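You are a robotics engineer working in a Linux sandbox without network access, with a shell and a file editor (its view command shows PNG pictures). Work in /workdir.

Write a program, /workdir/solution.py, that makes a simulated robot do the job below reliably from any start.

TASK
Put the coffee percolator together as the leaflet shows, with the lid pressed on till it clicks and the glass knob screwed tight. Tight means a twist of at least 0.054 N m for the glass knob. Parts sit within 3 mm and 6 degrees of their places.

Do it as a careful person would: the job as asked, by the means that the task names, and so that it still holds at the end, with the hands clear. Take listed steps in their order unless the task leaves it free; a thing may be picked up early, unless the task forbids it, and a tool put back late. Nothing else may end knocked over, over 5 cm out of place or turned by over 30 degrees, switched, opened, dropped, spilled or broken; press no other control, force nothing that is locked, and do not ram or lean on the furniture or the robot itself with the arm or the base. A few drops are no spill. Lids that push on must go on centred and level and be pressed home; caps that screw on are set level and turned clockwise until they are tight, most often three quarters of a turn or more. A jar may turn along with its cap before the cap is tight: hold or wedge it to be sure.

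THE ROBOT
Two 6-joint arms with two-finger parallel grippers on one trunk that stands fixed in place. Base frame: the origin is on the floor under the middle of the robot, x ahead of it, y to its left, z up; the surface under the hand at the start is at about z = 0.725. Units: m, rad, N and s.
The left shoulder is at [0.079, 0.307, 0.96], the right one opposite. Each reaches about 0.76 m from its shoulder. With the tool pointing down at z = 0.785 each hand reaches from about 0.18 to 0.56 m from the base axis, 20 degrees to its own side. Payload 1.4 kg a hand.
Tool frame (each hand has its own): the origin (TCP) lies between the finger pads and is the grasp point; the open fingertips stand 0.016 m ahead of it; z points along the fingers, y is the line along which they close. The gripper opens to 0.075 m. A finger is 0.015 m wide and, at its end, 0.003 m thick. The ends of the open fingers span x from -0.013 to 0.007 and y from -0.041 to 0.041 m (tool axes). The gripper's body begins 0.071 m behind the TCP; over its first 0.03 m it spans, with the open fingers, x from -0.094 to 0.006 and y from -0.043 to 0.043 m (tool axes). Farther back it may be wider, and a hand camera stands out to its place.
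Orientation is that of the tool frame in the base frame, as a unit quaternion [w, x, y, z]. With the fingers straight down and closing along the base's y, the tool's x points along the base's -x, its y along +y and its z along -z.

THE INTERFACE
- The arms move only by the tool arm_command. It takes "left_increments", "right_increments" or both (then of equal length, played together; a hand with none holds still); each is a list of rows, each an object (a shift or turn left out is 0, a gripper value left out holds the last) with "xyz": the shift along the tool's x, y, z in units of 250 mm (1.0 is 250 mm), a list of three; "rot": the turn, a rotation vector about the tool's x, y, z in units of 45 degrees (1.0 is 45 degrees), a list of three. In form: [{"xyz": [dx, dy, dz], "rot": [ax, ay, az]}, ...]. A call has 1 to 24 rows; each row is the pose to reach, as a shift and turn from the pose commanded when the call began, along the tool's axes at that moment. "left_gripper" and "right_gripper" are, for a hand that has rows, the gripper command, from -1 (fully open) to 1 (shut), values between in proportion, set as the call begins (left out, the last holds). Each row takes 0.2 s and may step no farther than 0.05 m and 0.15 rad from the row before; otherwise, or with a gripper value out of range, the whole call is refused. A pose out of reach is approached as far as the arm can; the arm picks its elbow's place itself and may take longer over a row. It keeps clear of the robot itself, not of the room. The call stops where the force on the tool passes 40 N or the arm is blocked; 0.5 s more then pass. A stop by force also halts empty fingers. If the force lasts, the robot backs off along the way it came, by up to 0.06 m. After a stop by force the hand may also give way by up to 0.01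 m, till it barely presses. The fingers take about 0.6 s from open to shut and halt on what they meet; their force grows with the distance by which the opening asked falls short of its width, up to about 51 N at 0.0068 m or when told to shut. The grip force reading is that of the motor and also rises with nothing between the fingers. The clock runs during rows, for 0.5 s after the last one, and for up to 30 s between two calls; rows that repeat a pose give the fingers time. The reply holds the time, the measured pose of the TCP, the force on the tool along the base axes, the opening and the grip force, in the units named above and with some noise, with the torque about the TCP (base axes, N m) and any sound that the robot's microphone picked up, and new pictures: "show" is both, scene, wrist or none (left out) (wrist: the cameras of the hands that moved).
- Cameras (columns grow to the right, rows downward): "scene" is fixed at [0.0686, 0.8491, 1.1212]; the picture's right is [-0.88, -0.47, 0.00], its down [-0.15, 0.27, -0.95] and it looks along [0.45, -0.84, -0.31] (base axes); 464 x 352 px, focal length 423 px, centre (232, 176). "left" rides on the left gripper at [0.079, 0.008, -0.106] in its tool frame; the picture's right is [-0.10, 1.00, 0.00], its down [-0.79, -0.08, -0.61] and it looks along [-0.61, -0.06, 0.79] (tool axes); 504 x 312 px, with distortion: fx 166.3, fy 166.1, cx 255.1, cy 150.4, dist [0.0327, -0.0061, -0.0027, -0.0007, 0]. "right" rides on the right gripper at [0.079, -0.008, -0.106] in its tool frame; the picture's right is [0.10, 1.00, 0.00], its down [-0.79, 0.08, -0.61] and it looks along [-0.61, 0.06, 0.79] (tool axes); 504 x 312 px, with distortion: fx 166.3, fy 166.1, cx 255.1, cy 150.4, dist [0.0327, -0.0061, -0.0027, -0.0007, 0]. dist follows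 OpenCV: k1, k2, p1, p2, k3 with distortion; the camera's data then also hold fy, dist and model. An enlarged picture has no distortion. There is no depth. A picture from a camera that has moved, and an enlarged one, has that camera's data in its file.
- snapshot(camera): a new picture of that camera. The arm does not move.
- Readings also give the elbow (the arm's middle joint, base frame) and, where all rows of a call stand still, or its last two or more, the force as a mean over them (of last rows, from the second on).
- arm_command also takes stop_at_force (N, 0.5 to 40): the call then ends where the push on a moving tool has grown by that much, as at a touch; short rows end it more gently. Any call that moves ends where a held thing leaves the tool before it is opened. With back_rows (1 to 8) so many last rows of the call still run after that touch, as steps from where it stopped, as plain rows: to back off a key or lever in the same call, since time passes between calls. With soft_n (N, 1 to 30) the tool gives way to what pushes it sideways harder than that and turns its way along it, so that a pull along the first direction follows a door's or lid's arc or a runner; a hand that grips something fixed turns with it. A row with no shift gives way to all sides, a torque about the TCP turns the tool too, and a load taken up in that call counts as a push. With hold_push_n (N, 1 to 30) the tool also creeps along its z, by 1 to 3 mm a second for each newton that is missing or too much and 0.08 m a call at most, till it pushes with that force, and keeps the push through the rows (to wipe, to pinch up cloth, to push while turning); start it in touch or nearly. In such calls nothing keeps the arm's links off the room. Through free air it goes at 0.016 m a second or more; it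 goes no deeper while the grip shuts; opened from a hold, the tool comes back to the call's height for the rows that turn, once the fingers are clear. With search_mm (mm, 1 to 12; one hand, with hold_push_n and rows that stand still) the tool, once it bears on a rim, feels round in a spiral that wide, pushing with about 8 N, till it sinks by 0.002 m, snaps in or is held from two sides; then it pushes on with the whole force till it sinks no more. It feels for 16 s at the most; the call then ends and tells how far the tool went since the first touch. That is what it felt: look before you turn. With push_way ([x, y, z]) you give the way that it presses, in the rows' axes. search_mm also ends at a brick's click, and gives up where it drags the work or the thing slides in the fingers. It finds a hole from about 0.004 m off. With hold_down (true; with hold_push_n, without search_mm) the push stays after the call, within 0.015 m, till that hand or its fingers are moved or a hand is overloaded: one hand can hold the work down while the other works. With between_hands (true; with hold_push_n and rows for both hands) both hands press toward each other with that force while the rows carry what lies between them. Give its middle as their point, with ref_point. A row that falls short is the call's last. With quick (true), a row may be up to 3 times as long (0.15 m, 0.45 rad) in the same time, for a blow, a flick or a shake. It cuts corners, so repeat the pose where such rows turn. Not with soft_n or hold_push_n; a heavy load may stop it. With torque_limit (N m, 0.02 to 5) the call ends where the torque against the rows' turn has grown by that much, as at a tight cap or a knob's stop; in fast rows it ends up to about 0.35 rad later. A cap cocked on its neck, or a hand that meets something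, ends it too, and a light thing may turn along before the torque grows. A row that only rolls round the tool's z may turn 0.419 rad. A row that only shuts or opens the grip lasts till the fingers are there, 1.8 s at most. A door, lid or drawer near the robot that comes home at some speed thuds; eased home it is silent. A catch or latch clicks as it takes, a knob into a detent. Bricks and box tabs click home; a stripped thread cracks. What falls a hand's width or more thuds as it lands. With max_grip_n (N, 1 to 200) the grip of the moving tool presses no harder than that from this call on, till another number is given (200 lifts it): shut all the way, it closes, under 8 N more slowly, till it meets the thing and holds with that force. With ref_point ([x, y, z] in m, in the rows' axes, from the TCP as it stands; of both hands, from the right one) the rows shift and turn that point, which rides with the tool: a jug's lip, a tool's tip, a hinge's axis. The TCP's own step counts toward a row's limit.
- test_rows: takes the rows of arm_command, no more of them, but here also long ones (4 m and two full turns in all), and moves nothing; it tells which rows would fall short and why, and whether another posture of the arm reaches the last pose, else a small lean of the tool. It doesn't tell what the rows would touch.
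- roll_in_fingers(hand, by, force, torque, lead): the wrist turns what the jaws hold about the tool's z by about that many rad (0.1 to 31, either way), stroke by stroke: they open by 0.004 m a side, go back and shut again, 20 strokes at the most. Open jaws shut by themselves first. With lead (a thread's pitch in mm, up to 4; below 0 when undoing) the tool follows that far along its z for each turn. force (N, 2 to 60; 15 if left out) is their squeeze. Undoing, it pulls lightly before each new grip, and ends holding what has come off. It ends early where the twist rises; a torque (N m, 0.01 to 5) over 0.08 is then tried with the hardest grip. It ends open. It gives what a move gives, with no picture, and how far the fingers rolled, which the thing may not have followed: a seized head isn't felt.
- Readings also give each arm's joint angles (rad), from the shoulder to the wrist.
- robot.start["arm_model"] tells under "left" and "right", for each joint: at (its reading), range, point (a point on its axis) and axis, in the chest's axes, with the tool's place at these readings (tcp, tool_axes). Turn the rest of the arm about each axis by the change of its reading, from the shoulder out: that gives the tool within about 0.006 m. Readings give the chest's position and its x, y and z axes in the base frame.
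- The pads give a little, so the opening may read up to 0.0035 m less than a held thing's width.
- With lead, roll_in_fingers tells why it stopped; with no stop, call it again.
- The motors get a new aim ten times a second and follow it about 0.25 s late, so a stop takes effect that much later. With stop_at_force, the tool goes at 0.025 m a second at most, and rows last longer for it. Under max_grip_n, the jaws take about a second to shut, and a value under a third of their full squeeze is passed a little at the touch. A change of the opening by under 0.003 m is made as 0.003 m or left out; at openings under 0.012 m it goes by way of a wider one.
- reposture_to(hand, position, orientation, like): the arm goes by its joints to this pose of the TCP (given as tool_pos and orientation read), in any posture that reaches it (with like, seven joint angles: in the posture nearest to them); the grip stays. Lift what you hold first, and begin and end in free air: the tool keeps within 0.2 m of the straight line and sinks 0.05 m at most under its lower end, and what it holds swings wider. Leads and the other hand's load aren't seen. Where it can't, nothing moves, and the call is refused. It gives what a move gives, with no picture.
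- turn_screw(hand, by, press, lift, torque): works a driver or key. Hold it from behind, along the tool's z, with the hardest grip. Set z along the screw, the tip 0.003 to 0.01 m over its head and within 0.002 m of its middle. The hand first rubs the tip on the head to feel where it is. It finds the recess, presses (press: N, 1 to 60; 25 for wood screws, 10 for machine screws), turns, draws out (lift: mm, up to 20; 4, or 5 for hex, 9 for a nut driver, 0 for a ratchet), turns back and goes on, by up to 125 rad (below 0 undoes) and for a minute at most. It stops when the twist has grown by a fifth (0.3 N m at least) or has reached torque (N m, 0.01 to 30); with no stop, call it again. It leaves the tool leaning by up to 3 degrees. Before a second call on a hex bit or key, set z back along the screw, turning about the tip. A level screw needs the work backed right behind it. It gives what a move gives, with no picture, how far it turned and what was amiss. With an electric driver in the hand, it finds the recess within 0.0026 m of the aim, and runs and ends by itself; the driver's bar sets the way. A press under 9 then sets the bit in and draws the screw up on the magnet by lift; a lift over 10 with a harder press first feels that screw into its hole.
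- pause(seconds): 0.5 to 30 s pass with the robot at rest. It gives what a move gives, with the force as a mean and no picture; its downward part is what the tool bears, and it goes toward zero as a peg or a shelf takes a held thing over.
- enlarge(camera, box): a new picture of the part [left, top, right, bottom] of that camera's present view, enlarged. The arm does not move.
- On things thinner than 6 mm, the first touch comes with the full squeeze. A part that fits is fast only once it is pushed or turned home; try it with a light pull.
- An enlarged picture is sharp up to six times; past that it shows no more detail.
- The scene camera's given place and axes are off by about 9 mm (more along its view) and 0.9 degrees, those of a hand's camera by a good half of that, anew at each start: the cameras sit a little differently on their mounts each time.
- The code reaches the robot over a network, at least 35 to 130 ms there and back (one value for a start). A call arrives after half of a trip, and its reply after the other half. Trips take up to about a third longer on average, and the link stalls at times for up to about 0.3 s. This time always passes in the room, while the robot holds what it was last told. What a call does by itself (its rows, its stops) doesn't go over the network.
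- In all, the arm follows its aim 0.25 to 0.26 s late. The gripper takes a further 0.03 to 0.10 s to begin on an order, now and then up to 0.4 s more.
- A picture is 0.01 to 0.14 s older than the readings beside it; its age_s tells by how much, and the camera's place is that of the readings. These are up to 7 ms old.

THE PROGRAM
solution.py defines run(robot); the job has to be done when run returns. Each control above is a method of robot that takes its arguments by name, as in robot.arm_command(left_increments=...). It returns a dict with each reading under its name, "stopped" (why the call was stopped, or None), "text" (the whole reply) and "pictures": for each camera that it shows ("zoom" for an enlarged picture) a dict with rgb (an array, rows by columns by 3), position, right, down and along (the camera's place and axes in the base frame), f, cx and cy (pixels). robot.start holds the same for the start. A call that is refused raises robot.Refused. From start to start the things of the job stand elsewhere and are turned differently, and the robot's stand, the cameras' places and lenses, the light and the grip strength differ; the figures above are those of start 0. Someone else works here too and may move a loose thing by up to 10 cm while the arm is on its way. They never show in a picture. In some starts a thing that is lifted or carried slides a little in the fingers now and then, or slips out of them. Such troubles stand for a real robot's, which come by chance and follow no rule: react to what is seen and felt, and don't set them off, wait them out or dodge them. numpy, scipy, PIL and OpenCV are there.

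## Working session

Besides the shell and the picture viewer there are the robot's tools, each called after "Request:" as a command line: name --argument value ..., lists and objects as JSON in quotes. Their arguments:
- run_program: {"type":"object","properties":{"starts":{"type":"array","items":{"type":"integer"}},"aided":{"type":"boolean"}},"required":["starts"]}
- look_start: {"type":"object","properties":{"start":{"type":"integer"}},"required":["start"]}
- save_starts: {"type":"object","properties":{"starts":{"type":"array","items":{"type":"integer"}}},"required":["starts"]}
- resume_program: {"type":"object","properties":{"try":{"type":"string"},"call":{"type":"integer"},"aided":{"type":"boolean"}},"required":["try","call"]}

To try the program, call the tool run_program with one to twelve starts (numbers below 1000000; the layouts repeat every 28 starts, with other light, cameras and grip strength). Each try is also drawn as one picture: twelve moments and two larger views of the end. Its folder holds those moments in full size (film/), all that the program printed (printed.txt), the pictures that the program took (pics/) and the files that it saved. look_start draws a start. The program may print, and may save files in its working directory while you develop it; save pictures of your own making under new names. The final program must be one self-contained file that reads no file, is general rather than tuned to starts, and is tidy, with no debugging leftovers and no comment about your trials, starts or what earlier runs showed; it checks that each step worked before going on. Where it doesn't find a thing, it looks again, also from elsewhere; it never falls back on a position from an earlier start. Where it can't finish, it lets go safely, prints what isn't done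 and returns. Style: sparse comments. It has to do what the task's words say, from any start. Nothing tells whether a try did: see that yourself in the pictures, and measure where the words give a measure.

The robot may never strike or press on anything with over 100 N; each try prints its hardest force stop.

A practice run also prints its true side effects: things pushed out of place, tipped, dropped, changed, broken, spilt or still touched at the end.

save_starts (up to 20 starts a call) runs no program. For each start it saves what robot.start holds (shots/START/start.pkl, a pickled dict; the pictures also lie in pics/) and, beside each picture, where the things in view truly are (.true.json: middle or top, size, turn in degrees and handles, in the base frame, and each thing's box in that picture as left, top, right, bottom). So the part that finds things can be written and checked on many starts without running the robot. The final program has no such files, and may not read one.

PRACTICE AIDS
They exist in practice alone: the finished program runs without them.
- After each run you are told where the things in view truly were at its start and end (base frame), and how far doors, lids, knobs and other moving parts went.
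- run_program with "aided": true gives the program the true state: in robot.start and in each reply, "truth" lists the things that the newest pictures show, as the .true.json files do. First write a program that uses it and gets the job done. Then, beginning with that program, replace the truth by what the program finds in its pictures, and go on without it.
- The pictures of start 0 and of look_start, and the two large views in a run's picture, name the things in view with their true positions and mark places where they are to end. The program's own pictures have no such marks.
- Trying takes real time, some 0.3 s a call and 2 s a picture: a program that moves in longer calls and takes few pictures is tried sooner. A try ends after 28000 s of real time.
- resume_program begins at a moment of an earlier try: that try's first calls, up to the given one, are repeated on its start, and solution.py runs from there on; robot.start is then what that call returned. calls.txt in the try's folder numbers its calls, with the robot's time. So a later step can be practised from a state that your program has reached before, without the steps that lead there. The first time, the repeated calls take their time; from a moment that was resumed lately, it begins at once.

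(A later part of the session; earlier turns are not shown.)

```bash
cd /workdir; cat src/d_arm.py src/e_world.py
```

```text
# ---------------------------------------------------------------- motion

OPEN = 0.075


class Arm:
    """One arm, moved in true poses."""

    def __init__(self, rig, hand):
        self.rig, self.hand = rig, hand
        self.lens = rig.reply["pictures"][hand]
        self.calibration = Calibration(hand, compose(invert(self.read()), camera_pose(self.lens)))
        self.held = None  # a body in the tool frame

    @property
    def other(self):
        return next(arm for arm in self.rig.arms.values() if arm is not self)

    def reading(self, name):
        return self.rig.reply[f"{self.hand}_{name}"]

    def read(self):
        w, x, y, z = self.reading("orientation")
        return Pose(np.array(self.reading("tool_pos"), float), Rotation.from_quat([x, y, z, w]).as_matrix())

    def pose(self):
        return self.calibration.true(self.read())

    def gap(self):
        return self.reading("finger_gap")

    def load(self):
        return self.held.moved(self.pose())

    def rows(self, path):
        """Rows that lead from the present reading through these joint angles."""
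        here = invert(self.read())
        steps = [compose(here, forward(self.hand, q)) for q in path]
        return [{"xyz": (s.p / 0.25).tolist(), "rot": (rotvec(s.R) / (np.pi / 4)).tolist()} for s in steps]

    def command(self, rows, **options):
        return self.rig.call("arm_command", **{f"{self.hand}_increments": rows}, **options)

    def follow(self, path, **options):
        for k in range(0, len(path), 24):
            stopped = self.command(self.rows(path[k:k + 24]), **options)["stopped"]
            if stopped:
                return stopped
        return None

    def joint_path(self, a, b, step=0.03):
        poses = [forward(self.hand, q) for q in np.linspace(a, b, 5)]
        rate = max(max(norm(v.p - u.p) / step, norm(rotvec(u.R.T @ v.R)) / 0.11) for u, v in zip(poses, poses[1:]))
        return list(np.linspace(a, b, int(4 * rate) + 2)[1:])

    def move(self, goal, step=0.015, **options):
        """Go in a straight line. Returns why the arm was stopped, if it was."""
        p, R = self.pose()
        spin = rotvec(R.T @ goal.R)
        n = int(max(norm(goal.p - p) / step, norm(spin) / 0.1)) + 1
        poses = [Pose(p + (goal.p - p) * k / n, R @ turn(spin * k / n)) for k in range(1, n + 1)]
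        return self.follow([self.calibration.joints(pose) for pose in poses], **options)

    def settle(self, goal, tolerance=0.5 * MM, tries=4, step=0.015):
        for _ in range(tries):
            if norm(self.pose().p - goal.p) < tolerance:
                break
            if self.move(goal, step):
                raise Trouble("the hand met something")

    def grip(self, gap, force=200):
        command = float(np.clip(1 - 2 * gap / OPEN, -1, 1))
        self.command([{}] * 6, **{f"{self.hand}_gripper": command}, max_grip_n=force)

    def view(self, picture):
        view = View(picture, self.calibration, self.gap())
        view.other_hand = self.other.pose(), self.other.gap()
        return view

    def snapshot(self):
        return self.view(self.rig.call("snapshot", camera=self.hand)["pictures"][self.hand])

    def zoom(self, points, room=0.0):
        """An enlarged picture that holds these points, with some room around them."""
        wide = self.view(self.lens)
        wide.read = self.read()
        wide.place()
        points = np.atleast_2d(points)
        uv, pad = wide.project(points), room / abs(wide.pixel(points.mean(0)))
        low, high = np.clip(uv.min(0) - pad, 0, wide.size), np.clip(uv.max(0) + pad, 0, wide.size)
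        half = wide.size / 2 * np.clip(((high - low) / wide.size).max(), 1 / 6, 1)
        middle = np.clip((low + high) / 2, half, wide.size - half)
        box = [int(round(v)) for v in (*(middle - half), *(middle + half))]
        return self.view(self.rig.call("enlarge", camera=self.hand, box=box)["pictures"]["zoom"])

    def correct(self, view, motion):
        """Take up what a picture says about where the hand truly is."""
        self.calibration.local = compose(motion, self.calibration.local)
        view.move(motion)


class Rig:
    """The robot with its latest readings."""

    def __init__(self, robot):
        self.robot, self.reply = robot, robot.start
        self.arms = {hand: Arm(self, hand) for hand in HANDS}

    def call(self, name, **arguments):
        reply = getattr(self.robot, name)(**arguments)
        if "left_tool_pos" in reply:
            self.reply = reply
        return reply

    def move_both(self, goals):
        for _ in range(4):
            paths = {arm: arm.joint_path(inverse(arm.hand, arm.read()), arm.calibration.joints(goal)) for arm, goal in goals.items()}
            n = max(len(path) for path in paths.values()) + 1
            rows = {f"{arm.hand}_increments": arm.rows((path + path[-1:] * n)[:min(n, 24)]) for arm, path in paths.items()}
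            if self.call("arm_command", **rows)["stopped"]:
                raise Trouble("an arm was stopped on its way")
            if n <= 24:
                return


# Where the hands look from: reach, bearing away from the middle (degrees), height, pitch, roll.
SURVEY = [(0.22, 0, 0.95, -8, 0), (0.24, -30, 0.94, 10, 55), (0.36, -20, 0.94, -3, 0), (0.46, -8, 0.95, 16, -35),
          (0.40, 2, 1.00, 12, 0), (0.45, 12, 0.94, 12, 35), (0.35, 16, 0.94, -3, 0), (0.27, 18, 0.95, 20, -55)]
PARK = (0.24, 12, 0.98, 5, 0)


def survey_pose(hand, reach, bearing, height, pitch, roll):
    side = 1 if hand == "left" else -1
    way = np.radians(bearing) * side
    return Pose(SHOULDER[hand] * [1, 1, 0] + reach * level(way) + height * UP, tool_axes(way, pitch, roll * side))


# ---------------------------------------------------------------- the table top

def signed_distance(mask):
    mask = mask.astype(np.uint8)
    return cv2.distanceTransform(mask, cv2.DIST_L2, 5) - cv2.distanceTransform(1 - mask, cv2.DIST_L2, 5)


def blobs(mask, least):
    count, labels, stats, _ = cv2.connectedComponentsWithStats(mask.astype(np.uint8))
    return [labels == k for k in np.argsort(-stats[1:, 4]) + 1 if stats[k, 4] >= least]


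def opened(mask, size):
    return cv2.morphologyEx(mask.astype(np.uint8), cv2.MORPH_OPEN, cv2.getStructuringElement(cv2.MORPH_ELLIPSE, (size, size))) > 0


class Table:
    """What lies on the table, seen from above."""

    def __init__(self, views):
        self.map = Map((0.16, -0.56), (0.94, 0.72), 2 * MM)
        self.tones, self.seen = self.map.mosaic(views)
        red, green, blue = np.moveaxis(cv2.GaussianBlur(self.tones, (0, 0), 1), 2, 0)
        bright = green > np.median(green[self.seen]) - 0.7
        boards = np.zeros(red.shape, np.uint8)
        for blob in blobs(opened((np.minimum(green, blue) - red > 0.12) & bright, 7), 4000):
            corners = cv2.boxPoints(cv2.minAreaRect(cv2.findNonZero(blob.astype(np.uint8))))
            cv2.fillConvexPoly(boards, np.round(corners).astype(np.int32), 1)
        self.on_board = signed_distance(boards) * self.map.step
        beakers = opened((green - blue > 0.75) | ((green - blue > 0.2) & (green - red > 0.12)), 9)
        self.beakers = beakers & (self.on_board < -0.02) & (self.map.xy[..., 1] < -0.25)
        self.off_beakers = -signed_distance(self.beakers) * self.map.step
        cv2.fillConvexPoly(boards, cv2.convexHull(cv2.findNonZero(boards)), 1)
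        self.among_boards = signed_distance(boards) * self.map.step

    def height(self, points, room=0.0):
        return np.where(self.map.pick(self.on_board, points) > -room, BOARD, TABLE)

    def rest(self, body):
        """The height of what this body rests on."""
        inside = self.map.pick(self.on_board, body.middle)
        if body.shape is STEM and body.tilt > 45:
            return float(self.height(body.p))
        if abs(inside) > body.shape.radius + 6 * MM or (abs(inside) > 6 * MM and not 4 < body.tilt < 45):
            return BOARD if inside > 0 else TABLE
        return TABLE if 4 < body.tilt < 45 or body.lowest < (TABLE + BOARD) / 2 else BOARD

    def clearance(self, points, radii, boards=True):
        over_beakers = np.maximum(self.map.pick(self.off_beakers, points), points[..., 2] - TABLE - 0.095)
        return np.minimum(points[..., 2] - (self.height(points, radii + 3 * MM) if boards else TABLE), over_beakers) - radii


def hand_balls(gap):
    """Balls that cover the hand: their middles in the tool frame, and their radii."""
    balls = [(0.097, 0, -0.128, 0.022), (-0.044, 0, -0.18, 0.045), (-0.044, 0, -0.25, 0.045), (0.04, 0, -0.125, 0.025)]
    balls += [(x, y, z, 0.028) for x in (-0.068, -0.02) for y in (-0.022, 0.022) for z in (-0.09, -0.13)]
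    for z in MM * np.array([16, 12, 7, 0, -8, -17, -28, -40, -52]):
        far, near, thick = (np.interp(-z, -FINGER[:, 0], FINGER[:, k]) for k in (1, 2, 3))
        r = thick / 2
        for x in np.linspace(far + r, near - r, int((near - far) / (thick + 3 * MM)) + 2):
            balls += [(x, side * (gap / 2 + r), min(z, TIP[2] - r), r) for side in (-1, 1)]
    balls = np.array(balls)
    return balls[:, :3], balls[:, 3]


def carried(poses, points):
    return poses.p[..., None, :] + points @ np.swapaxes(poses.R, -1, -2)


def gap_to(body, points, radii):
    return (body.distance(points) - radii).min(-1)


class World:
    """Where things are, and which poses of a hand are free."""

    def __init__(self, table):
        self.table = table
        self.bodies = {}
        self.fittings = np.zeros((0, 4))  # balls on the pot's handle and spout, about its foot

    @property
    def pot(self):
        return self.bodies[POT]

    def find_handle(self, views):
        """The handle is the dark bar that stands off the pot; the spout is opposite."""
        ways = np.radians(np.arange(0, 360, 4))
        points = self.pot.p + level(ways)[:, None] * HANDLE[:, :1] + UP * HANDLE[:, 1:]
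        total = count = 0
        for view in views:
            uv = view.project(points)
            rays = points[:, :, None] + unit(view.p - points)[:, :, None] * np.arange(0, 0.15, 0.01)[:, None]
            seen = (sample(view.unblocked(), uv, cv2.INTER_NEAREST) > 0) & (Body(COVERED, self.pot.p).distance(rays) > 0).all(2)
            total = total + seen * (sample(view.tones(1), uv).max(2) - np.median(view.tones(1)))
            count = count + seen
        way = ways[np.argmin(total.sum(1) / (count.sum(1) + 3))]
        self.fittings = np.array([[*(r * level(way) + z * UP), 0.013] for r, z in (*HANDLE, *SPOUT)])
        return way

    def seat(self, shape, over=0.0):
        return Body(shape, self.pot.at(SEAT[shape] + over))

    def around(self, shape):
        return [body for other, body in self.bodies.items() if other is not shape]

    def clearance(self, arm, points, radii, but=None, both=True):
        """For each set of balls, how far it stays from all things above the table."""
        free = np.full(points.shape[:-2], 0.1)
        for body in self.around(but):
            near = norm(points - body.middle).min(-1) < body.shape.radius + body.shape.height / 2 + 0.08
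            if near.any():
                free[near] = np.minimum(free[near], gap_to(body, points[near], radii))
        balls = self.fittings + np.r_[self.pot.p, 0] if POT in self.bodies else []
        if both:
            coarse = np.array([[-0.01, 0, -0.025], [-0.03, 0, -0.1], [0.08, 0, -0.125], [-0.044, 0, -0.22]])
            balls = [*balls, *np.c_[carried(arm.other.pose(), coarse), [0.05, 0.075, 0.04, 0.06]]]
        for *middle, radius in balls:
            free = np.minimum(free, (norm(points - middle) - radii).min(-1) - radius)
        return free

    def rate(self, arm, poses, gap, body=None, least=5 * MM, back=0.04):
        """The cost of each pose, infinite where the hand can't be or can't get there; body is the part between its fingers."""
        away = shifted(poses, back * retreat(poses))
        q = arm.calibration.joints(poses)
        margin = np.minimum(joint_margin(q), joint_margin(arm.calibration.joints(away)))
        cost = 0.25 * q[:, 5] ** 2 + 1.5 * (q[:, 4] - np.pi / 2) ** 2 + 3 * np.maximum(0.3 - margin, 0)
        cost[(margin < 0.03) | (poses.R[:, 2, 2] > -0.2)] = np.inf
        middles, radii = hand_balls(gap)
        for stage in ("table", "part", "things"):
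            open_ = np.isfinite(cost)
            points = carried(Pose(poses.p[open_], poses.R[open_]), middles)
            if not open_.any():
                break
            if stage == "table":
                free = (self.table.clearance(points, radii, not body or body.shape is not DISC) - 0.3 * np.maximum(radii - 3 * MM, 0)).min(-1)
                cost[open_] += np.where(free < MM, np.inf, 0)
            elif stage == "part" and body and not arm.held:
                cost[open_] += np.where(gap_to(body, points, radii) < 0.7 * MM, np.inf, 0)
            elif stage == "things":
                free = self.clearance(arm, points, radii, body and body.shape, both=False)
                cost[open_] += np.where(free < least, np.inf, 100 * np.maximum(4 * least - free, 0))
        return cost

    def route(self, arm, goal, but=None):
        """Joint angles that lead clear of everything to this pose."""
        middles, radii = hand_balls(arm.gap())
        if arm.held:
            extra = np.vstack([arm.held.hull()[::2], np.linspace(arm.held.p, arm.held.top, 12)])
            middles, radii = np.vstack([middles, extra]), np.r_[radii, np.full(len(extra), 3 * MM)]

        def free(path):
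            poses = [compose(arm.calibration.local, forward(arm.hand, q + arm.calibration.error(q))) for q in path]
            points = carried(Pose(np.array([p.p for p in poses]), np.array([p.R for p in poses])), middles)
            return np.minimum(self.clearance(arm, points, radii, but), self.table.clearance(points, radii).min(-1))

        def raised(pose):
            steps = [[arm.calibration.joints(pose)]]
            for rise in (0.03, 0.07, 0.12, 0.17, 0.23):
                inward = np.arange(0, 0.25, 0.01)[:, None] * -level(heading(arm.hand, pose.p))
                q = arm.calibration.joints(Pose(pose.p + rise * UP + inward, np.tile(pose.R, (len(inward), 1, 1))))
                if (joint_margin(q) > 0.04).any():
                    steps.append(steps[-1] + [q[np.argmax(joint_margin(q) > 0.04)]])
            return steps

        ups, downs = raised(arm.pose()), raised(goal)
        ends = free([ups[0][0], downs[0][0]])
        best, best_slack = None, -np.inf
        for up, down in sorted(((u, d) for u in ups for d in downs), key=lambda pair: len(pair[0]) + len(pair[1])):
            stops = up + down[::-1]
            path = [q for a, b in zip(stops, stops[1:]) for q in arm.joint_path(a, b)]
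            fine = np.vstack([np.linspace(a, b, 3, endpoint=False) for a, b in zip(stops[:1] + path, path)])
            moved = [np.abs(fine - end).max(1) for end in (stops[0], stops[-1])]
            need = np.minimum(0.02, np.minimum(*(end - 2 * MM + 0.03 * d for end, d in zip(ends, moved))))
            slack = (free(fine) - need).min()
            if slack > best_slack:
                best, best_slack = path, slack
            if slack >= 0:
                break
        if best_slack < -8 * MM:
            raise Trouble("no clear way for the hand")
        return best

    def viewpoint(self, arm, point, distance, slant, but=None, ahead=(10, 16, 22), turned=0.0):
        """A pose whose camera sees this point from about this distance and angle to the vertical, and its cost."""
        ways, pitches, aheads = combinations(np.radians(np.arange(-100, 101, 20)), np.arange(-10, 61, 5), ahead)
        R = tool_axes(heading(arm.hand, point) + ways, pitches)
        rays = (R @ np.stack([-np.sin(np.radians(aheads)), 0 * aheads, np.cos(np.radians(aheads))], -1)[..., None])[..., 0]
        poses = Pose(point - distance * rays - R @ arm.calibration.mount().p, R)
        cost = self.rate(arm, poses, OPEN, least=0.02, back=0) + ((pitches + aheads - slant) / 12) ** 2 + 0.5 * (ways - turned) ** 2
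        sight = point - rays[:, None] * np.linspace(0.03, distance, 30)[:, None]
        cost += 20 * (self.clearance(arm, sight, 0.0, but, both=False) < 0.012) * (but is not POT)
        k = np.argmin(cost)
        return Pose(poses.p[k], poses.R[k]), cost[k]


def retreat(pose):
    return unit(UP - 0.6 * pose.R[..., 2])


# ---------------------------------------------------------------- choosing grips and regrips

LEANS = np.arange(-180, 180, 5)


def axes_about(axis, y):
    x = unit(np.cross(y, axis))
    return np.stack([x, np.cross(axis, x), axis], -1)


def holding(shape, grip, lean):
    """The part in the tool frame when it is taken at this grip, the tool leaning so from the part's axis."""
    height, _, depth = shape.grips[grip]
    axis = tool_axes(0.0, lean)[2]
    return Body(shape, TIP + [1.3 * MM - 0.25 * depth, 0, -depth] - height * axis, axis)


def poses_for(held, body, step=15):
    """The tool poses, all round the body's axis, that bring what is held to it."""
    side = np.cross(UP, body.axis) if norm(body.axis[:2]) > 1e-6 else np.array([0, 1.0, 0])
    spins = turn(np.outer(np.radians(np.arange(0, 360, step)), UP))
    R = axes_about(body.axis, side) @ spins @ axes_about(held.axis, np.array([0, 1.0, 0])).T
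    return Pose(body.p - R @ held.p, R)


def opening(shape, grip):
    return shape.grips[grip, 1] + 0.014


class Planner:
    """Finds the cheapest chain of grips and put-downs that ends with the left hand ready to fit a part."""

    def __init__(self, world, arms):
        self.world, self.arms = world, arms

    def costs(self, arm, body, back=0.04):
        """For each grip and lean, the cost of the best way to hold this body."""
        shape, costs = body.shape, []
        for grip in range(len(shape.grips)):
            options = [poses_for(holding(shape, grip, lean), body) for lean in LEANS]
            poses = Pose(*(np.concatenate(column) for column in zip(*options)))
            cost = self.world.rate(arm, poses, opening(shape, grip), body, back=back) + 40 * poses.R[:, 2, 1] ** 2 * (body.tilt > 45)
            costs.append(cost.reshape(len(LEANS), -1).min(1) + 0.5 * grip)
        return np.array(costs)

    def fitting_costs(self, shape):
        arm = self.arms["left"]
        costs = self.costs(arm, self.world.seat(shape, STAGE[shape] - SEAT[shape]), back=0.0)
        costs[1 if shape is STEM else 2:] = np.inf
        return costs + np.where(np.abs(LEANS - 22) < 20, ((LEANS - 22) / 6) ** 2, np.inf)

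    def spots(self, shape, lying):
        """Free flat places for a put-down, the handiest first."""
        table = self.world.table
        points = table.map.points(TABLE)[::8, ::8].reshape(-1, 3)
        points[:, 2] = table.height(points)
        size = shape.radius + 0.012
        flat = np.minimum(table.map.pick(table.among_boards, points), np.abs(table.map.pick(table.on_board, points))) > size
        points = points[flat]
        free = self.world.clearance(self.arms["left"], points[:, None] + [[0, 0, 0.005], [0, 0, 0.1]], 0.0, shape, both=False)
        reach = [norm((points - SHOULDER[hand])[:, :2]) for hand in HANDS]
        cost = 30 * np.maximum(shape.radius + 0.07 - free, 0) + 8 * np.maximum(reach[0] - 0.42, 0) + 10 * np.maximum(0.3 - reach[0], 0)
        cost += 8 * np.maximum(reach[1] - 0.48, 0) * (shape is not STEM) + 1e3 * (free < shape.radius + 0.02)
        return [points[k] for k in peaks(-cost, points, 0.06, 2 if lying else 5) if cost[k] < 1e3]

    def rests(self, shape, lying):
        if not lying:
            return [Body(shape, spot) for spot in self.spots(shape, lying)]
        bodies = []
        for spot in self.spots(shape, lying):
            for way in np.radians(np.arange(0, 360, 30)):
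                body = laid(shape, spot, way)
                body = body.set_on(self.world.table.height(body.p))
                line = np.linspace(body.p, body.top, 12)
                if (self.world.table.map.pick(self.world.table.among_boards, line).min() > 0.01
                        and self.world.clearance(self.arms["left"], line[None], shape.radius, shape, both=False)[0] > 0.02):
                    bodies.append(body)
        return bodies

    def plan(self, body):
        """The arm, grip and lean to take this body with, and where to put it down (None: fit it now)."""
        shape = body.shape
        ends = [body, flipped(body)] if shape is SPRING and body.tilt > 45 else [body]
        goal = {"left": self.fitting_costs(shape), "right": np.inf}
        places, tables = list(ends), [{hand: self.costs(arm, end) for hand, arm in self.arms.items()} for end in ends]
        for lying in (None, False, True):
            if lying is not None:
                rests = self.rests(shape, lying)
                places += rests
                tables += [{hand: self.costs(arm, rest) for hand, arm in self.arms.items()} for rest in rests]
            slack = 0 if shape is STEM else 2
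            loose = [{hand: np.min([np.roll(c, k, 1) + abs(k) for k in range(-slack, slack + 1)], 0) for hand, c in t.items()} for t in tables]
            rest_cost = np.array([np.min(t["left"] + goal["left"]) for t in tables])
            for _ in range(3):
                onward = {hand: np.min([np.full_like(goal["left"], np.inf)] + [t[hand] + c + REGRIP for t, c in zip(loose, rest_cost)][len(ends):], 0)
                          for hand in HANDS}
                rest_cost = np.minimum(rest_cost, [min(np.min(t[hand] + onward[hand]) for hand in HANDS) for t in tables])
            if rest_cost[:len(ends)].min() < (REGRIP if lying is None else 4 * REGRIP if not lying else np.inf):
                break
        else:
            raise Trouble(f"no grip on the {shape.name}")
        first = int(np.argmin(rest_cost[:len(ends)]))
        options = [(tables[first]["left"] + goal["left"], "left", None)]
        options += [(tables[first][hand] + loose[k][hand] + rest_cost[k] + REGRIP, hand, places[k])
                    for k in range(len(ends), len(places)) for hand in HANDS]
        cost, hand, place = min(options, key=lambda option: option[0].min())
        grip, lean = np.unravel_index(cost.argmin(), cost.shape)
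        return ends[first], self.arms[hand], grip, LEANS[lean], place


REGRIP = 6.0


def flipped(body):
    return Body(body.shape, body.top, -body.axis, body.score)


def laid(shape, middle, way):
    """A part on its side, its top pointing this way."""
    axis = level(way) - UP * (0.145 if shape is STEM else 0)
    return Body(shape, middle - unit(axis) * shape.height / 2, axis).set_on(middle[2])
```

```bash
cd /workdir; cat src/g_job.py; cat x_run.py x_e1.py x_e2.py x_e3.py x_dev.py use.sh build.sh
```

```text
# ---------------------------------------------------------------- handling

def bring(pose, here, there):
    """The tool pose that keeps the same hold on a body after it has gone from here to there."""
    R = swing(here.axis, there.axis)
    return Pose(there.p + R @ (pose.p - here.p), R @ pose.R)


def note(*words):
    pass


class Hands:
    """Finding, taking and putting down the loose parts."""

    def __init__(self, robot):
        self.rig = Rig(robot)
        self.left, self.right = self.rig.arms.values()
        self.world = self.planner = None
        self.fitted = []

    def survey(self):
        views, fingers = [], {arm: [] for arm in self.rig.arms.values()}
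        for k, place in enumerate(SURVEY):
            self.rig.move_both({arm: survey_pose(arm.hand, *place) for arm in fingers})
            for arm in fingers:
                views.append(arm.snapshot())
                if k in (0, 6):
                    arm.grip(0.03 if k else 0.06)
                    tips = np.array([[0, side * arm.gap() / 2, z] for side in (-1, 1) for z in (0.016, -0.005)])
                    fingers[arm].append(arm.zoom(carried(arm.pose(), tips), 0.02))
                    arm.grip(OPEN)
        for arm, pictures in fingers.items():
            note('mount', calibrate_mount(pictures, arm.calibration))
        note('calibration', calibrate(views, [arm.calibration for arm in fingers]))
        self.world = World(Table(views))
        self.planner = Planner(self.world, self.rig.arms)
        return views

    def travel(self, arm, goal, but=None):
        path = self.world.route(arm, goal, but)
        if arm.follow(path + path[-1:]):
            raise Trouble("the arm was stopped on its way")

    def park(self, arm):
        goal = survey_pose(arm.hand, *PARK)
        if norm(arm.pose().p - goal.p) > 0.03:
            self.travel(arm, goal)
        arm.calibration.local = STILL

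    def best_pose(self, arm, held, bodies, gap, back=0.04):
        options = [poses_for(held, body, 5 if body.tilt > 45 else 15) for body in bodies]
        costs = [self.world.rate(arm, poses, gap, body, back=back) + 40 * poses.R[:, 2, 1] ** 2 * (body.tilt > 45)
                 + angle(body.axis, bodies[0].axis) / 5 for poses, body in zip(options, bodies)]
        k, j = np.unravel_index(np.argmin(costs), np.shape(costs))
        if not np.isfinite(costs[k][j]):
            raise Trouble(f"no free pose for the {held.shape.name}")
        return Pose(options[k].p[j], options[k].R[j])

    def sight(self, arm, guesses, doubt):
        """Look closely at a loose part. Returns it, or None if it isn't there."""
        shape = guesses[0].shape
        view = arm.zoom(np.vstack([guess.hull() for guess in guesses]), 1.3 * doubt.shift)
        body = locate(guesses, [view], doubt, self.world.around(shape))
        note('sight', arm.hand, view, body, guesses[0])
        if body.score < 0.4:
            return None
        rest = body.set_on(self.world.table.rest(body))
        arm.correct(view, Pose(rest.p - body.p, np.eye(3)))
        self.world.bodies[shape] = rest
        return rest

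    def inspect(self, shape):
        body = self.world.bodies[shape]
        looks = {arm: self.world.viewpoint(arm, body.middle, 0.17 + shape.height / 2, 38, shape) for arm in self.rig.arms.values()}
        arm = min(looks, key=lambda arm: looks[arm][1] - 1.5 * (arm is self.left))
        self.park(arm.other)
        self.travel(arm, looks[arm][0])
        arm.grip(OPEN)
        guesses = [body] + [Body(shape, body.p + 4 * MM * UP, UP + 0.2 * level(way)) for way in np.arange(6) * np.pi / 3]
        body = self.sight(arm, guesses if shape in (BASKET, DISC, PLATE, LID) else [body], Doubt(0.015, 8, 4 * MM))
        if not body:
            raise Trouble(f"the {shape.name} is not where it was")
        return body

    def pick(self, arm, body, grip, lean):
        shape = body.shape
        held = holding(shape, grip, lean)
        pose = self.best_pose(arm, held, [body], opening(shape, grip))
        self.park(arm.other)
        self.travel(arm, shifted(pose, 0.04 * retreat(pose)))
        arm.grip(opening(shape, grip))
        for back in (0.04, 0.015):
            arm.settle(shifted(pose, back * retreat(pose)), 1.5 * MM)
            seen = self.sight(arm, [body], Doubt((12 if back > 0.02 else 3) * MM, 3, 3 * MM))
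            if not seen:
                raise Trouble(f"the {shape.name} is not where it was")
            pose, body = bring(pose, body, seen), seen
        arm.settle(pose, step=4 * MM)
        arm.grip(0)
        note('gripped', arm.gap(), arm.reading('finger_force'), (arm.pose().p - pose.p) * 1000)
        if abs(arm.gap() - shape.grips[grip, 1] + MM) > 4 * MM:
            arm.grip(opening(shape, grip))
            arm.move(shifted(pose, 0.04 * retreat(pose)))
            raise Trouble(f"the grip on the {shape.name} missed")
        arm.held = held
        del self.world.bodies[shape]
        arm.move(shifted(pose, 0.04 * retreat(pose)), 8 * MM)
        self.check_hold(arm, [arm.zoom(arm.load().hull(), 6 * MM)])

    def check_hold(self, arm, views, shift=4 * MM, tilt=6):
        """Measure how the part lies in the fingers."""
        guess, tool = arm.load(), views[0].tool
        body = locate([guess], views, Doubt(shift, tilt, MM, 2, tool.R[:, 1]), self.world.around(guess.shape))
        note('held', arm.hand, views, body, guess)
        if body.score < 0.3:
            raise Trouble(f"the {guess.shape.name} is not in the fingers as it was")
        arm.held = body.moved(invert(tool))

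    def press(self, arm, force, rows=5, way=-UP, **options):
        reply = arm.command([{}] * rows, hold_push_n=force, push_way=(way @ arm.read().R).tolist(), **options)
        note('press', force, reply['stopped'], arm.pose().p, arm.reading('ft_force'), reply.get('heard'))
        return reply

    def release(self, arm, back=0.04):
        body, pose = arm.load(), arm.pose()
        arm.grip(arm.gap() + 0.009)
        arm.held = None
        self.world.bodies[body.shape] = body
        arm.move(shifted(pose, back * (UP if body.shape in self.fitted else retreat(pose))), 8 * MM)

    def put_down(self, arm, place):
        shape = place.shape
        leaning = [Body(shape, place.p, place.axis + np.tan(np.radians(tilt)) * place.R @ level(way)).set_on(place.lowest)
                   for tilt in (6, 12) for way in np.arange(12) * np.pi / 6] if shape in (SPRING, KNOB) else []
        pose = self.best_pose(arm, arm.held, [place] + leaning, arm.gap() + 0.009) if not leaning or place.tilt < 45 else \
            self.best_pose(arm, arm.held, [place], arm.gap() + 0.009)
        self.travel(arm, shifted(pose, 0.04 * retreat(pose)))
        held = arm.held
        self.check_hold(arm, [arm.zoom(arm.load().hull(), 6 * MM)])
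        pose = bring(pose, arm.held.moved(pose), held.moved(pose))
        arm.settle(shifted(pose, 5 * MM * UP), MM, step=8 * MM)
        self.press(arm, 2)
        note('put down', (arm.pose().p - pose.p) * 1000)
        self.release(arm)
        self.world.bodies[shape] = place

    def fetch(self, shape):
        """Get a part into the left hand, held the way it goes in."""
        body = self.inspect(shape)
        for _ in range(5):
            body, arm, grip, lean, place = self.planner.plan(body)
            note('plan', arm.hand, grip, lean, place and (place.p, place.axis))
            self.pick(arm, body, grip, lean)
            if not place:
                return
            self.put_down(arm, place)
            body = place
        raise Trouble(f"the {shape.name} could not be brought upright")


# ---------------------------------------------------------------- assembly

class Job(Hands):
    def rim(self):
        return self.world.pot.at(POT.height) + 0.05 * level(np.arange(12) * np.pi / 6)

    def register(self, arm, also=(), doubt=Doubt(4 * MM, 1, 2 * MM)):
        """A picture of the pot's mouth, which also tells exactly where this hand is beside the pot."""
        pot = self.world.pot
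        view = arm.zoom(np.vstack([self.rim(), self.rim() - 0.02 * UP, *also]), doubt.shift + 3 * MM)
        covers = [self.left.load()] if self.left.held else []
        seen = locate([pot], [view], doubt, covers + self.world.around(POT))
        note('pot', arm.hand, view, seen, pot)
        if seen.score < 0.35:
            raise Trouble("the pot is not where it was")
        if arm is self.left:
            for shape in (POT, *self.fitted):
                self.world.bodies[shape] = self.world.bodies[shape].shifted((seen.top - pot.top) * [1, 1, 0])
        R = swing(seen.axis, UP)
        arm.correct(view, Pose(self.world.pot.top - R @ seen.top, R))
        return view

    def watch(self):
        """Bring the right hand's camera to where it sees the pot's mouth from the side."""
        goal, cost = self.world.viewpoint(self.right, self.world.pot.top + 0.015 * UP, 0.31, 64, POT, ahead=(14, 20), turned=0.15)
        if norm(self.right.pose().p - goal.p) > 0.02:
            self.travel(self.right, goal)
            self.right.grip(OPEN)

    def both_views(self, also=(), doubt=Doubt(4 * MM, 1, 2 * MM)):
        views = [self.register(self.left, also, doubt), self.register(self.right, also, Doubt(0.015, 2.5, 6 * MM))]
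        views[0].other_hand = self.right.pose(), self.right.gap()
        return views

    def stage(self, shape):
        """Hold the part over the pot and measure it from two sides."""
        arm = self.left
        pose = self.best_pose(arm, arm.held, [self.world.seat(shape, STAGE[shape] - SEAT[shape])], arm.gap(), back=0)
        self.travel(arm, pose)
        self.watch()
        views = self.both_views([arm.load().hull()], Doubt(0.015, 2.5, 6 * MM))
        self.check_hold(arm, views)
        if STEM in self.fitted and shape in (SPRING, BASKET, DISC, PLATE):
            self.find_stem(views)

    def find_stem(self, views):
        guess = self.world.bodies[STEM]
        covers = self.world.around(STEM) + ([self.left.load()] if self.left.held else [])
        stem = locate([guess], views, Doubt(2 * MM, 1.5, 1.5 * MM), covers)
        note('stem', '', views, stem, guess)
        self.world.bodies[STEM] = stem

    def aim(self, foot, tolerance=0.5 * MM):
        """Bring the held part's foot to this place (from the pot's foot), upright."""
        arm = self.left
        for k in range(6):
            arm.settle(bring(arm.pose(), arm.load(), Body(arm.held.shape, self.world.pot.p + foot)), tries=1 if k else 2, tolerance=0, step=0.01)
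            self.register(arm, [arm.load().top])
            miss = arm.load().p - self.world.pot.p - foot
            note('aim', miss * 1000, arm.load().tilt)
            if norm(miss[:2]) < tolerance and abs(miss[2]) < 1.5 * MM:
                break

    def lower(self, height, step=3 * MM):
        arm = self.left
        goal = shifted(arm.pose(), (self.world.pot.at(height) - arm.load().p)[2] * UP)
        stopped = arm.move(goal, step)
        note('lower', height, stopped, (arm.pose().p - goal.p) * 1000, arm.reading('ft_force'))
from x_data import *
import core,os
import builtins
def print(*a,**k):
    with open('notes.txt','a') as f: builtins.print(*a,file=f)
core.print=print
N=[0]; T0=time.time(); ROBOT=[None]
def note(*w):
    r=ROBOT[0]; head=f'[{r.n} {time.time()-T0:.0f}s]'
    if len(w)==5 and isinstance(w[3],Body):
        tag,hand,vs,b,g=w; vs=vs if isinstance(vs,list) else [vs]; N[0]+=1
        way=turn(UP*heading('left',b.p))
        print(head,f'#{N[0]}',tag,hand,b.shape.name,'sc %.2f'%b.score,'d',((b.top-g.top)@way*1000).round(1),'da %.1f'%angle(b.axis,g.axis),'tilt %.1f'%b.tilt,flush=True)
        os.makedirs('ov',exist_ok=True)
        for k,v in enumerate(vs): cv2.imwrite(f'ov/{N[0]:03d}{"ab"[k]}_{tag}.jpg',draw(v,[b]))
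    else: print(head,*[np.round(x,4) if isinstance(x,(float,np.ndarray)) else x for x in w],flush=True)
core.note=note
def truth_body(n,T):
    s=SH[n]; c=np.array(T['centre'])
    if n=='pot': return Body(s,np.r_[c[:2],TABLE])
    if 45<T['tilt']<135: return laid(s,np.r_[c[:2],T['foot_top_z'][0]],heading('left',c) if n=='stem' else 1.)
    return tbody(n,T)
def from_truth(job,names=None):
    r=ROBOT[0]
    for n in names or NAMES:
        if NAMES[n] in r.truth and SH[n] not in job.fitted: job.world.bodies[SH[n]]=truth_body(n,r.truth[NAMES[n]])
def tell(n):
    r=ROBOT[0]; r.snapshot(camera='left'); T=r.truth; a=T[NAMES[n]]; p=T[NAMES['pot']]
    print('   TRUTH',n,(np.array(a['centre'])-p['centre'])[:2]*1000,(np.array(a['foot_top_z'])-.725)*1000,'tilt',a['tilt'],'yaw',a['yaw'],'pot',p['centre'],p['yaw'],p['tilt'],flush=True)
def begin(robot,limit=1500):
    ROBOT[0]=robot=Rec(robot,limit); return robot,Job(robot)
import copyreg
def _shape(n): return getattr(core,n)
copyreg.pickle(Shape,lambda s:(_shape,(next(k for k,v in vars(core).items() if v is s),)))
def checkpoint(J,name,extra=None):
    r=J.rig.robot; J.rig.robot=None
    pickle.dump((J,extra),open(f'ck_{name}.pkl','wb')); J.rig.robot=r; print('CHECKPOINT',name,r.n)
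def restore(robot,path,limit=1500):
    ROBOT[0]=robot=Rec(robot,limit); J,extra=pickle.load(open(path,'rb')); J.rig.robot=robot; return robot,J,extra
from x_run import *
def run(robot):
    robot,J=begin(robot,900); J.survey(); from_truth(J); L=J.left; W=J.world
    for n in ('stem','spring','basket','disc','plate'):
        s=SH[n]; print('=====',n)
        for k in range(2):
            try: from_truth(J,[n]); J.fetch(s); break
            except Trouble as e: print('TROUBLE',e); J.left.snapshot(); J.right.snapshot()
        J.stage(s)
        if s is STEM:
            J.aim(np.array([0,0,.09]),.002); J.aim(np.array([0,0,.018])); J.lower(.006); J.press(L,2)
        else:
            tip=W.bodies[STEM].top-W.pot.p; J.aim(tip+.003*UP); J.lower(tip[2]-.005); J.both_views(); J.lower(tip[2]-.015)
            J.lower({'spring':.082,'basket':.083,'disc':.092,'plate':.118}[n],.006)
            if n in('basket','plate'): J.press(L,2)
        print('foot',(L.load().p-W.pot.p)*1000); J.both_views()
        J.fitted.append(s); J.release(L,.155-(L.pose().p[2]-.725)+.03); W.bodies[s]=W.seat(s)
        J.travel(L,W.viewpoint(L,W.pot.at(.1),.22,25,POT)[0]); J.register(L,[W.pot.p]); tell(n)
from x_run import *
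def stroke(J,L,a0,a1,centre,**opt):
    pose=L.pose(); n=int(abs(a1-a0)/8)+1
    ps=[]
    for a in np.radians(np.linspace(0,a1-a0,n+1)[1:]):
        R=turn(UP*a); ps.append(Pose(centre+R@(pose.p-centre),R@pose.R))
    q=[L.calibration.joints(p) for p in ps]
    r=L.command(L.rows(q+q[-1:]),**opt)
    print('stroke',a0,a1,'margin %.2f'%min(joint_margin(x) for x in q),r['stopped'],(L.pose().p-ps[-1].p)*1000,np.degrees(rotvec(L.pose().R@ps[-1].R.T)),L.reading('ft_force'),L.reading('moment'),L.gap(),L.reading('finger_force'),r.get('heard'))
    return r
def run(robot):
    robot,J=begin(robot,900); V=J.survey(); from_truth(J); J.world.find_handle(V); L=J.left; W=J.world
    for n in ('lid','knob'):
        s=SH[n]; print('=====',n)
        for k in range(2):
            try: from_truth(J,[n]); J.fetch(s); break
            except Trouble as e: print('TROUBLE',e); J.left.snapshot(); J.right.snapshot()
        J.stage(s)
        if s is LID:
            J.aim(np.array([0,0,.141])); J.lower(.134); J.both_views()
            J.press(L,2); z=L.pose().R[:,2]; way=z*[-1,-1,1]
            for f in (16,21,27):
                r=J.press(L,f,14,way); tell(n)
                if r.get('heard'): break
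            J.press(L,2,20,way); tell(n)
            J.release(L,.04); del W.bodies[LID]; W.bodies[POT]=Body(COVERED,W.pot.p)
            J.travel(L,W.viewpoint(L,W.pot.at(.1),.22,25,POT)[0]); J.register(L,[W.pot.p]); tell(n)
        else:
            J.aim(np.array([0,0,.166])); J.lower(.160); J.both_views(); J.press(L,3); tell(n); J.both_views()
            print('foot',(L.load().p-W.pot.p)*1000)
            c=L.load().p; home=L.pose()
            L.grip(0,8)
            stroke(J,L,0,-30,c); tell(n)
            for k,f in enumerate([8]*9+[4,4,4,4,4,8,8,15,15,30,30,60,60]):
                if k==9: checkpoint(J,'screw',(c,home))
                L.grip(.045); stroke(J,L,-30,30,c)
                R=turn(UP*np.radians(30)); L.settle(shifted(Pose(c+R@(home.p-c),R@home.R),-min(k*.4*MM,.004)*UP),tries=2)
                L.grip(0,f); print('force',f); stroke(J,L,30,-30,c); tell(n); tell('lid')
                if k>7: cv2.imwrite(f'ov/k{k:02d}.jpg',L.zoom(W.pot.top,.1).rgb[...,::-1])
            L.grip(.045); L.move(shifted(L.pose(),.04*UP)); tell(n)
from x_run import *
def mz(J,L):
    m=[L.reading('moment')[2]]
    for k in range(4): J.rig.call('pause',seconds=.5); m.append(L.reading('moment')[2])
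    return np.round(m,2),np.mean(m)
def stroke(J,L,a0,a1,centre,push=0,**opt):
    pose=L.pose(); n=int(abs(a1-a0)/6)+1
    ps=[]
    for a in np.radians(np.linspace(0,a1-a0,n+1)[1:]):
        R=turn(UP*a); ps.append(Pose(centre+R@(pose.p-centre),R@pose.R))
    q=[L.calibration.joints(p) for p in ps]
    r=L.command(L.rows(q+q[-1:]),**opt)
    if a1<a0: print('stroke',r['stopped'],(L.pose().p-ps[-1].p)*1000,np.degrees(rotvec(L.pose().R@ps[-1].R.T)),L.reading('ft_force'),r.get('heard'),*mz(J,L))
    return r
def run(robot):
    robot,J,(c,home)=restore(robot,'/workdir/runs/015_start5/ck_screw.pkl',600); L=J.left; W=J.world
    way=unit(-UP-.45*level(heading('left',c)))
    for k,(d,lim) in enumerate([(.012,.1)]*4+[(.012,None),(.025,.2),(.04,.3),(.06,.5)]):
        L.grip(.045); R=turn(UP*np.radians(30)); a=np.degrees(rotvec(L.pose().R@home.R.T)[2]); stroke(J,L,a,30,c)
        L.settle(shifted(Pose(c+R@(home.p-c),R@home.R),-.004*UP),tries=2)
        L.grip(0,40); L.move(shifted(L.pose(),d*way)); print('push',d,lim,L.reading('ft_force'),*mz(J,L))
        stroke(J,L,30,-30,c,**({'torque_limit':lim} if lim else {})); tell('knob'); tell('lid')
        L.move(shifted(L.pose(),-d*way)); print('  back',L.reading('ft_force'))
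    L.grip(.045); L.move(shifted(L.pose(),.04*UP)); tell('knob')
import sys,pickle,time,signal; sys.path.insert(0,'/workdir')
import numpy as np
np.set_printoptions(precision=4,suppress=True,linewidth=200)
class Rec:
    """wraps the robot, logs all calls to log.pkl (appending)"""
    def __init__(s,robot,limit=900):
        def boom(*a): raise SystemError('WATCHDOG')
        signal.signal(signal.SIGALRM,boom); signal.setitimer(signal.ITIMER_REAL,limit,5)
        s.r=robot; s.start=robot.start; s.Refused=robot.Refused; s.f=open('log.pkl','wb'); s.n=0; s.truth={}; s.tag=''
        s.put('start',{},robot.start)
    def put(s,n,k,r):
        for t in r.get('truth') or []: s.truth[t['name']]=t
        pickle.dump((n,k,dict(r),s.tag),s.f); s.f.flush()
    def __getattr__(s,n):
        def f(**k):
            r=getattr(s.r,n)(**k); s.n+=1; s.put(n,k,r); return r
        return f
def load(run):
    f=open(run+'/log.pkl','rb'); L=[]
    while True:
        try: L.append(pickle.load(f))
        except Exception: return L
NAMES={'pot':'percolator pot','stem':'pump stem','spring':'basket spring','basket':'grounds basket','disc':'filter disc','plate':'spreader plate','lid':'percolator lid','knob':'glass knob'}
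cd /workdir; ./build.sh; printf "import sys; sys.path.insert(0,'/workdir')\nfrom $1 import run\n" > solution.py
cd /workdir; cat src/*.py > core.py
```

```bash
cd /workdir; cat x_data.py x_d1.py x_d2.py x_d5.py x_t8.py mont.py; ls runs
```

```text
from x_dev import *
from core import *
import glob,os
from mont import mont
RUNS=[f'runs/007_start{s}' for s in (28,1,30,3,4,6,7,8,9,11,12,13)]
class Fake:
    def __init__(s,st): s.start=st
def dataset(run,cal='cal.pkl'):
    L=load(run); rig=Rig(Fake(L[0][2])); out=[]; truth={}
    if cal and os.path.exists(run+'/'+cal):
        for h,v in pickle.load(open(run+'/'+cal,'rb')).items(): rig.arms[h].calibration.values=v
    for n,k,r,tag in L:
        for t in r.get('truth') or []: truth[t['name']]=t
        if 'left_tool_pos' in r: rig.reply=r
        if n in('snapshot','enlarge') and k['camera']!='scene':
            h=k['camera']; v=rig.arms[h].view(r['pictures']['zoom' if n=='enlarge' else h]); v.tag=tag; v.hand=h
            v.truth={s:truth.get(l) for s,l in NAMES.items()}; out.append(v)
    return rig,out
SH=dict(pot=POT,stem=STEM,spring=SPRING,basket=BASKET,disc=DISC,plate=PLATE,lid=LID,knob=KNOB)
def draw(v,bodies,scale=1.,gain=True,others=()):
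    im=v.rgb[...,::-1].copy()
    if gain: im=(255*(im/255.)**.7).astype(np.uint8)
    im=cv2.resize(im,None,fx=scale,fy=scale,interpolation=cv2.INTER_CUBIC)
    for b in bodies:
        for u in (v.project(b.outline(v,others)[0])+.5)*scale-.5: cv2.circle(im,(int(u[0]*16),int(u[1]*16)),16,(0,0,255),-1,cv2.LINE_AA,4)
    return im
def tbody(n,T):
    s=SH[n]; ax=-UP if T['tilt']>170 else UP
    return Body(s,np.array(T['centre'])-ax*s.height/2,ax)
from x_data import *
def plane_field(M,views,z):
    total=count=0
    for v in views:
        rgb,seen=M.lay(v,z); seen&=norm(M.points(z)-v.p)<0.55
        t=cv2.GaussianBlur(np.log(rgb.astype(np.float32)+20),(0,0),1)
        gx,gy=(cv2.Sobel(t,cv2.CV_32F,dx,1-dx,scale=1/8) for dx in (1,0))
        xx,yy,xy=(gx*gx).mean(2),(gy*gy).mean(2),(gx*gy).mean(2)
        w=seen/norm(M.points(z)-v.p)**2
        total=total+np.dstack([xx-yy,2*xy])*(w/(xx+yy+.03**2))[...,None]; count=count+w
    return (total/(count+10)[...,None]).astype(np.float32)
def ring(field,r):
    y,x=np.mgrid[-32:33,-32:33]; d=np.hypot(x,y)+1e-6; k=np.exp(-((d-r/.002)/1.2)**2); k/=k.sum()
    return cv2.filter2D(field[...,0],-1,k*(x*x-y*y)/d**2)+cv2.filter2D(field[...,1],-1,k*2*x*y/d**2)
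def blob(tones,r,out):
    t=tones-.6*tones.mean(2,keepdims=True)
    c=cv2.GaussianBlur(t,(0,0),r/.002/2.2); s=cv2.GaussianBlur(t,(0,0),1.2)
    d=[norm(c-np.roll(s,np.round(out/.002*level(a)[:2]).astype(int),(0,1))) for a in np.arange(16)*np.pi/8]
    return np.sort(d,0)[:4].mean(0)
if __name__=='__main__':
  D={}
  for run in RUNS:
    rig,V=dataset(run); S=[v for v in V if v.tag=='survey']; T=Table(S); M=T.map
    F={z:plane_field(M,S,z) for z in (.86,.77,.738)}
    truth={}
    for n in NAMES:
        ts=[v.truth[n] for v in V if v.truth[n]]; k=len([v for v in S if v.truth[n]])
        truth[n]=[t['centre'] for t in (ts[0],ts[max(k-1,0)])]+[ts[0]['tilt']] if ts else None
    D[run]=(T,F,truth)
  pickle.dump(D,open('det.pkl','wb'))
from x_d1 import *
D=pickle.load(open('det.pkl','rb'))
for run,(T,F,truth) in D.items():
    M=T.map; P=M.points(0).reshape(-1,3)[:,:2]; ok=(M.pick(T.among_boards,P)>-.13)&T.seen.ravel()
    maps=dict(pot=ring(F[.86],.0466),basket=ring(F[.77],.035),plate=ring(F[.738],.0374),lid=ring(F[.738],.0495),disc=ring(F[.738],.0284)+ring(F[.738],.012),
      stem=blob(T.tones,.022,.034),stemr=ring(F[.738],.024),spring=blob(T.tones,.007,.017),knob=blob(T.tones,.015,.027))
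    out=run[9:].ljust(8); taken=[]
    for n,m in maps.items():
        t=truth[n.replace('stemr','stem')]
        if not t: continue
        s=np.where(ok,m.ravel(),-1)
        for p,r in taken: s[norm(P-p)<r]=-1
        pk=peaks(s,P,.02,12); d=np.minimum(norm(P[pk]-t[0][:2]),norm(P[pk]-t[1][:2])); hit=np.nonzero(d<(.09 if n[:4]=='stem' and t[2]>45 else .025))[0]
        if len(hit): k=hit[0]; o=[s[j] for j in pk if j!=pk[k]]; out+=f' {n} #{k} {s[pk[k]]:.2f}/{max(o+[0]):.2f}'; 
        else: out+=f' {n} MISS     '
        if n not in('stem','spring'): taken.append((P[pk[k]] if len(hit) else np.array(t[1][:2]),SH[n.replace('stemr','stem')].radius+.012))
    print(out)
from x_d1 import *
D=pickle.load(open('det.pkl','rb'))
def spot(rgb,r,out,lw):
    t=np.log(cv2.medianBlur(rgb,5).astype(np.float32)+20)
    res=0
    circle=np.zeros((2*out+1,)*2,np.uint8); cv2.circle(circle,(out,out),out,1)
    for m,w in ((t.min(2)-t.max(2),1),(t.mean(2),lw),(-t.mean(2),lw)):
        res=res+w*np.clip(cv2.GaussianBlur(m,(0,0),r)-cv2.dilate(cv2.blur(m,(3,3)),circle),0,.3)
    return res
ims=[]
for run,(T,F,truth) in D.items():
    M=T.map; P=M.points(0).reshape(-1,3)[:,:2]; ok=(M.pick(T.among_boards,P)>-.13)&T.seen.ravel()&(M.pick(T.off_beakers,P)>.02)
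    L=pickle.load(open(run+'/laid.pkl','rb')); out=run[9:].ljust(8); taken=[]
    for n,m in dict(pot=ring(F[.86],.0466),basket=ring(F[.77],.035),lid=ring(F[.738],.0495),disc=ring(F[.738],.0284)+ring(F[.738],.012),plate=ring(F[.738],.0374)).items():
        s=np.where(ok,m.ravel(),-1)
        for p,r in taken: s[norm(P-p)<r]=-1
        taken.append((P[s.argmax()],SH[n].radius+.008))
    W=sum(w.astype(np.float32) for _,w in L)+30
    for n,r,o,lw in (('stem',4,20,.3),('knob',3,16,.3),('spring',1.5,10,.3)):
        m=cv2.GaussianBlur(sum(spot(rgb,r,o,lw)*w for rgb,w in L)/W,(0,0),1.5); t=truth[n]
        if n=='spring': ims.append(np.clip(m*ok.reshape(m.shape)*1500,0,255).astype(np.uint8)[::-1,::-1,None].repeat(3,2))
        if not t: continue
        s=np.where(ok,m.ravel(),-1)
        for p,r in taken: s[norm(P-p)<r]=-1
        pk=peaks(s,P,.025,12); d=np.minimum(norm(P[pk]-t[0][:2]),norm(P[pk]-t[1][:2])); hit=np.nonzero(d<(.11 if n[:4]=='stem' and t[2]>45 else .03))[0]
        if len(hit): k=hit[0]; o=[s[j] for j in pk if j!=pk[k]]; out+=f' {n} #{k} {s[pk[k]]:.3f}/{max(o+[0]):.3f}'; taken.append((P[pk[k]],SH[n].radius+.008))
        else: out+=f' {n} MISS     '
    print(out,flush=True)
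mont(ims,3,'v/a.png',.8)
from x_data import *
def truth_body(n,T):
    s=SH[n]; c=np.array(T['centre'])
    if n=='pot': return Body(s,np.r_[c[:2],TABLE])
    if 45<T['tilt']<135: return laid(s,np.r_[c[:2],T['foot_top_z'][0]],heading('left',c) if n=='stem' else 1.)
    return tbody(n,T)
for r in RUNS[:12]:
    rig,V=dataset(r); W=World(Table([v for v in V if v.tag=='survey'])); P=Planner(W,rig.arms)
    for n,T in V[-1].truth.items():
        if T: W.bodies[SH[n]]=truth_body(n,T)
    print(r)
    for s in PARTS:
        if s not in W.bodies: continue
        t=time.time(); b=W.bodies[s]; out=''
        try:
            for k in range(5):
                b,arm,grip,lean,place=P.plan(b); out+=f' {arm.hand[0]} g{grip} {lean}'
                if place is None: break
                out+=f' ->{place.middle[:2].round(2)} t{place.tilt:.0f} a{np.degrees(np.arctan2(*place.axis[1::-1])):.0f};'; b=W.bodies[s]=place
        except Trouble as e: out+=str(e)
        print('  ',s.name,out,round(time.time()-t,1),flush=True); del W.bodies[s]
import sys,cv2,numpy as np
def mont(ims,cols,out,scale=1.0,labels=None):
    ims=[cv2.imread(i) if isinstance(i,str) else i for i in ims]
    ims=[cv2.resize(i,None,fx=scale,fy=scale,interpolation=cv2.INTER_CUBIC if scale>1 else cv2.INTER_AREA) for i in ims]
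    h=max(i.shape[0] for i in ims);w=max(i.shape[1] for i in ims)
    rows=(len(ims)+cols-1)//cols
    M=np.zeros((rows*h,cols*w,3),np.uint8)
    for k,i in enumerate(ims):
        if labels: cv2.putText(i,str(labels[k]),(3,14),0,0.5,(0,255,255),1)
        M[k//cols*h:k//cols*h+i.shape[0],k%cols*w:k%cols*w+i.shape[1]]=i
    cv2.imwrite(out,M)
if __name__=='__main__':
    out,cols,scale=sys.argv[1],int(sys.argv[2]),float(sys.argv[3])
    fs=sys.argv[4:]
    mont(fs,cols,out,scale,[f.split('/')[-1][:-4] if 'shots' not in f else f.split('/')[1] for f in fs])
002_start0
003_start0
004_start0
004_start2
004_start5
005_start0
006_start2
007_start1
007_start11
007_start12
007_start13
007_start28
007_start3
007_start30
007_start4
007_start6
007_start7
007_start8
007_start9
008_start6
008_start9
009_start29
009_start31
009_start33
009_start40
010_start5
010_start9
011_start5
011_start9
012_start5
012_start9
013_start5
013_start9
014_start5
014_start9
015_start5
015_start9
016_start5
```

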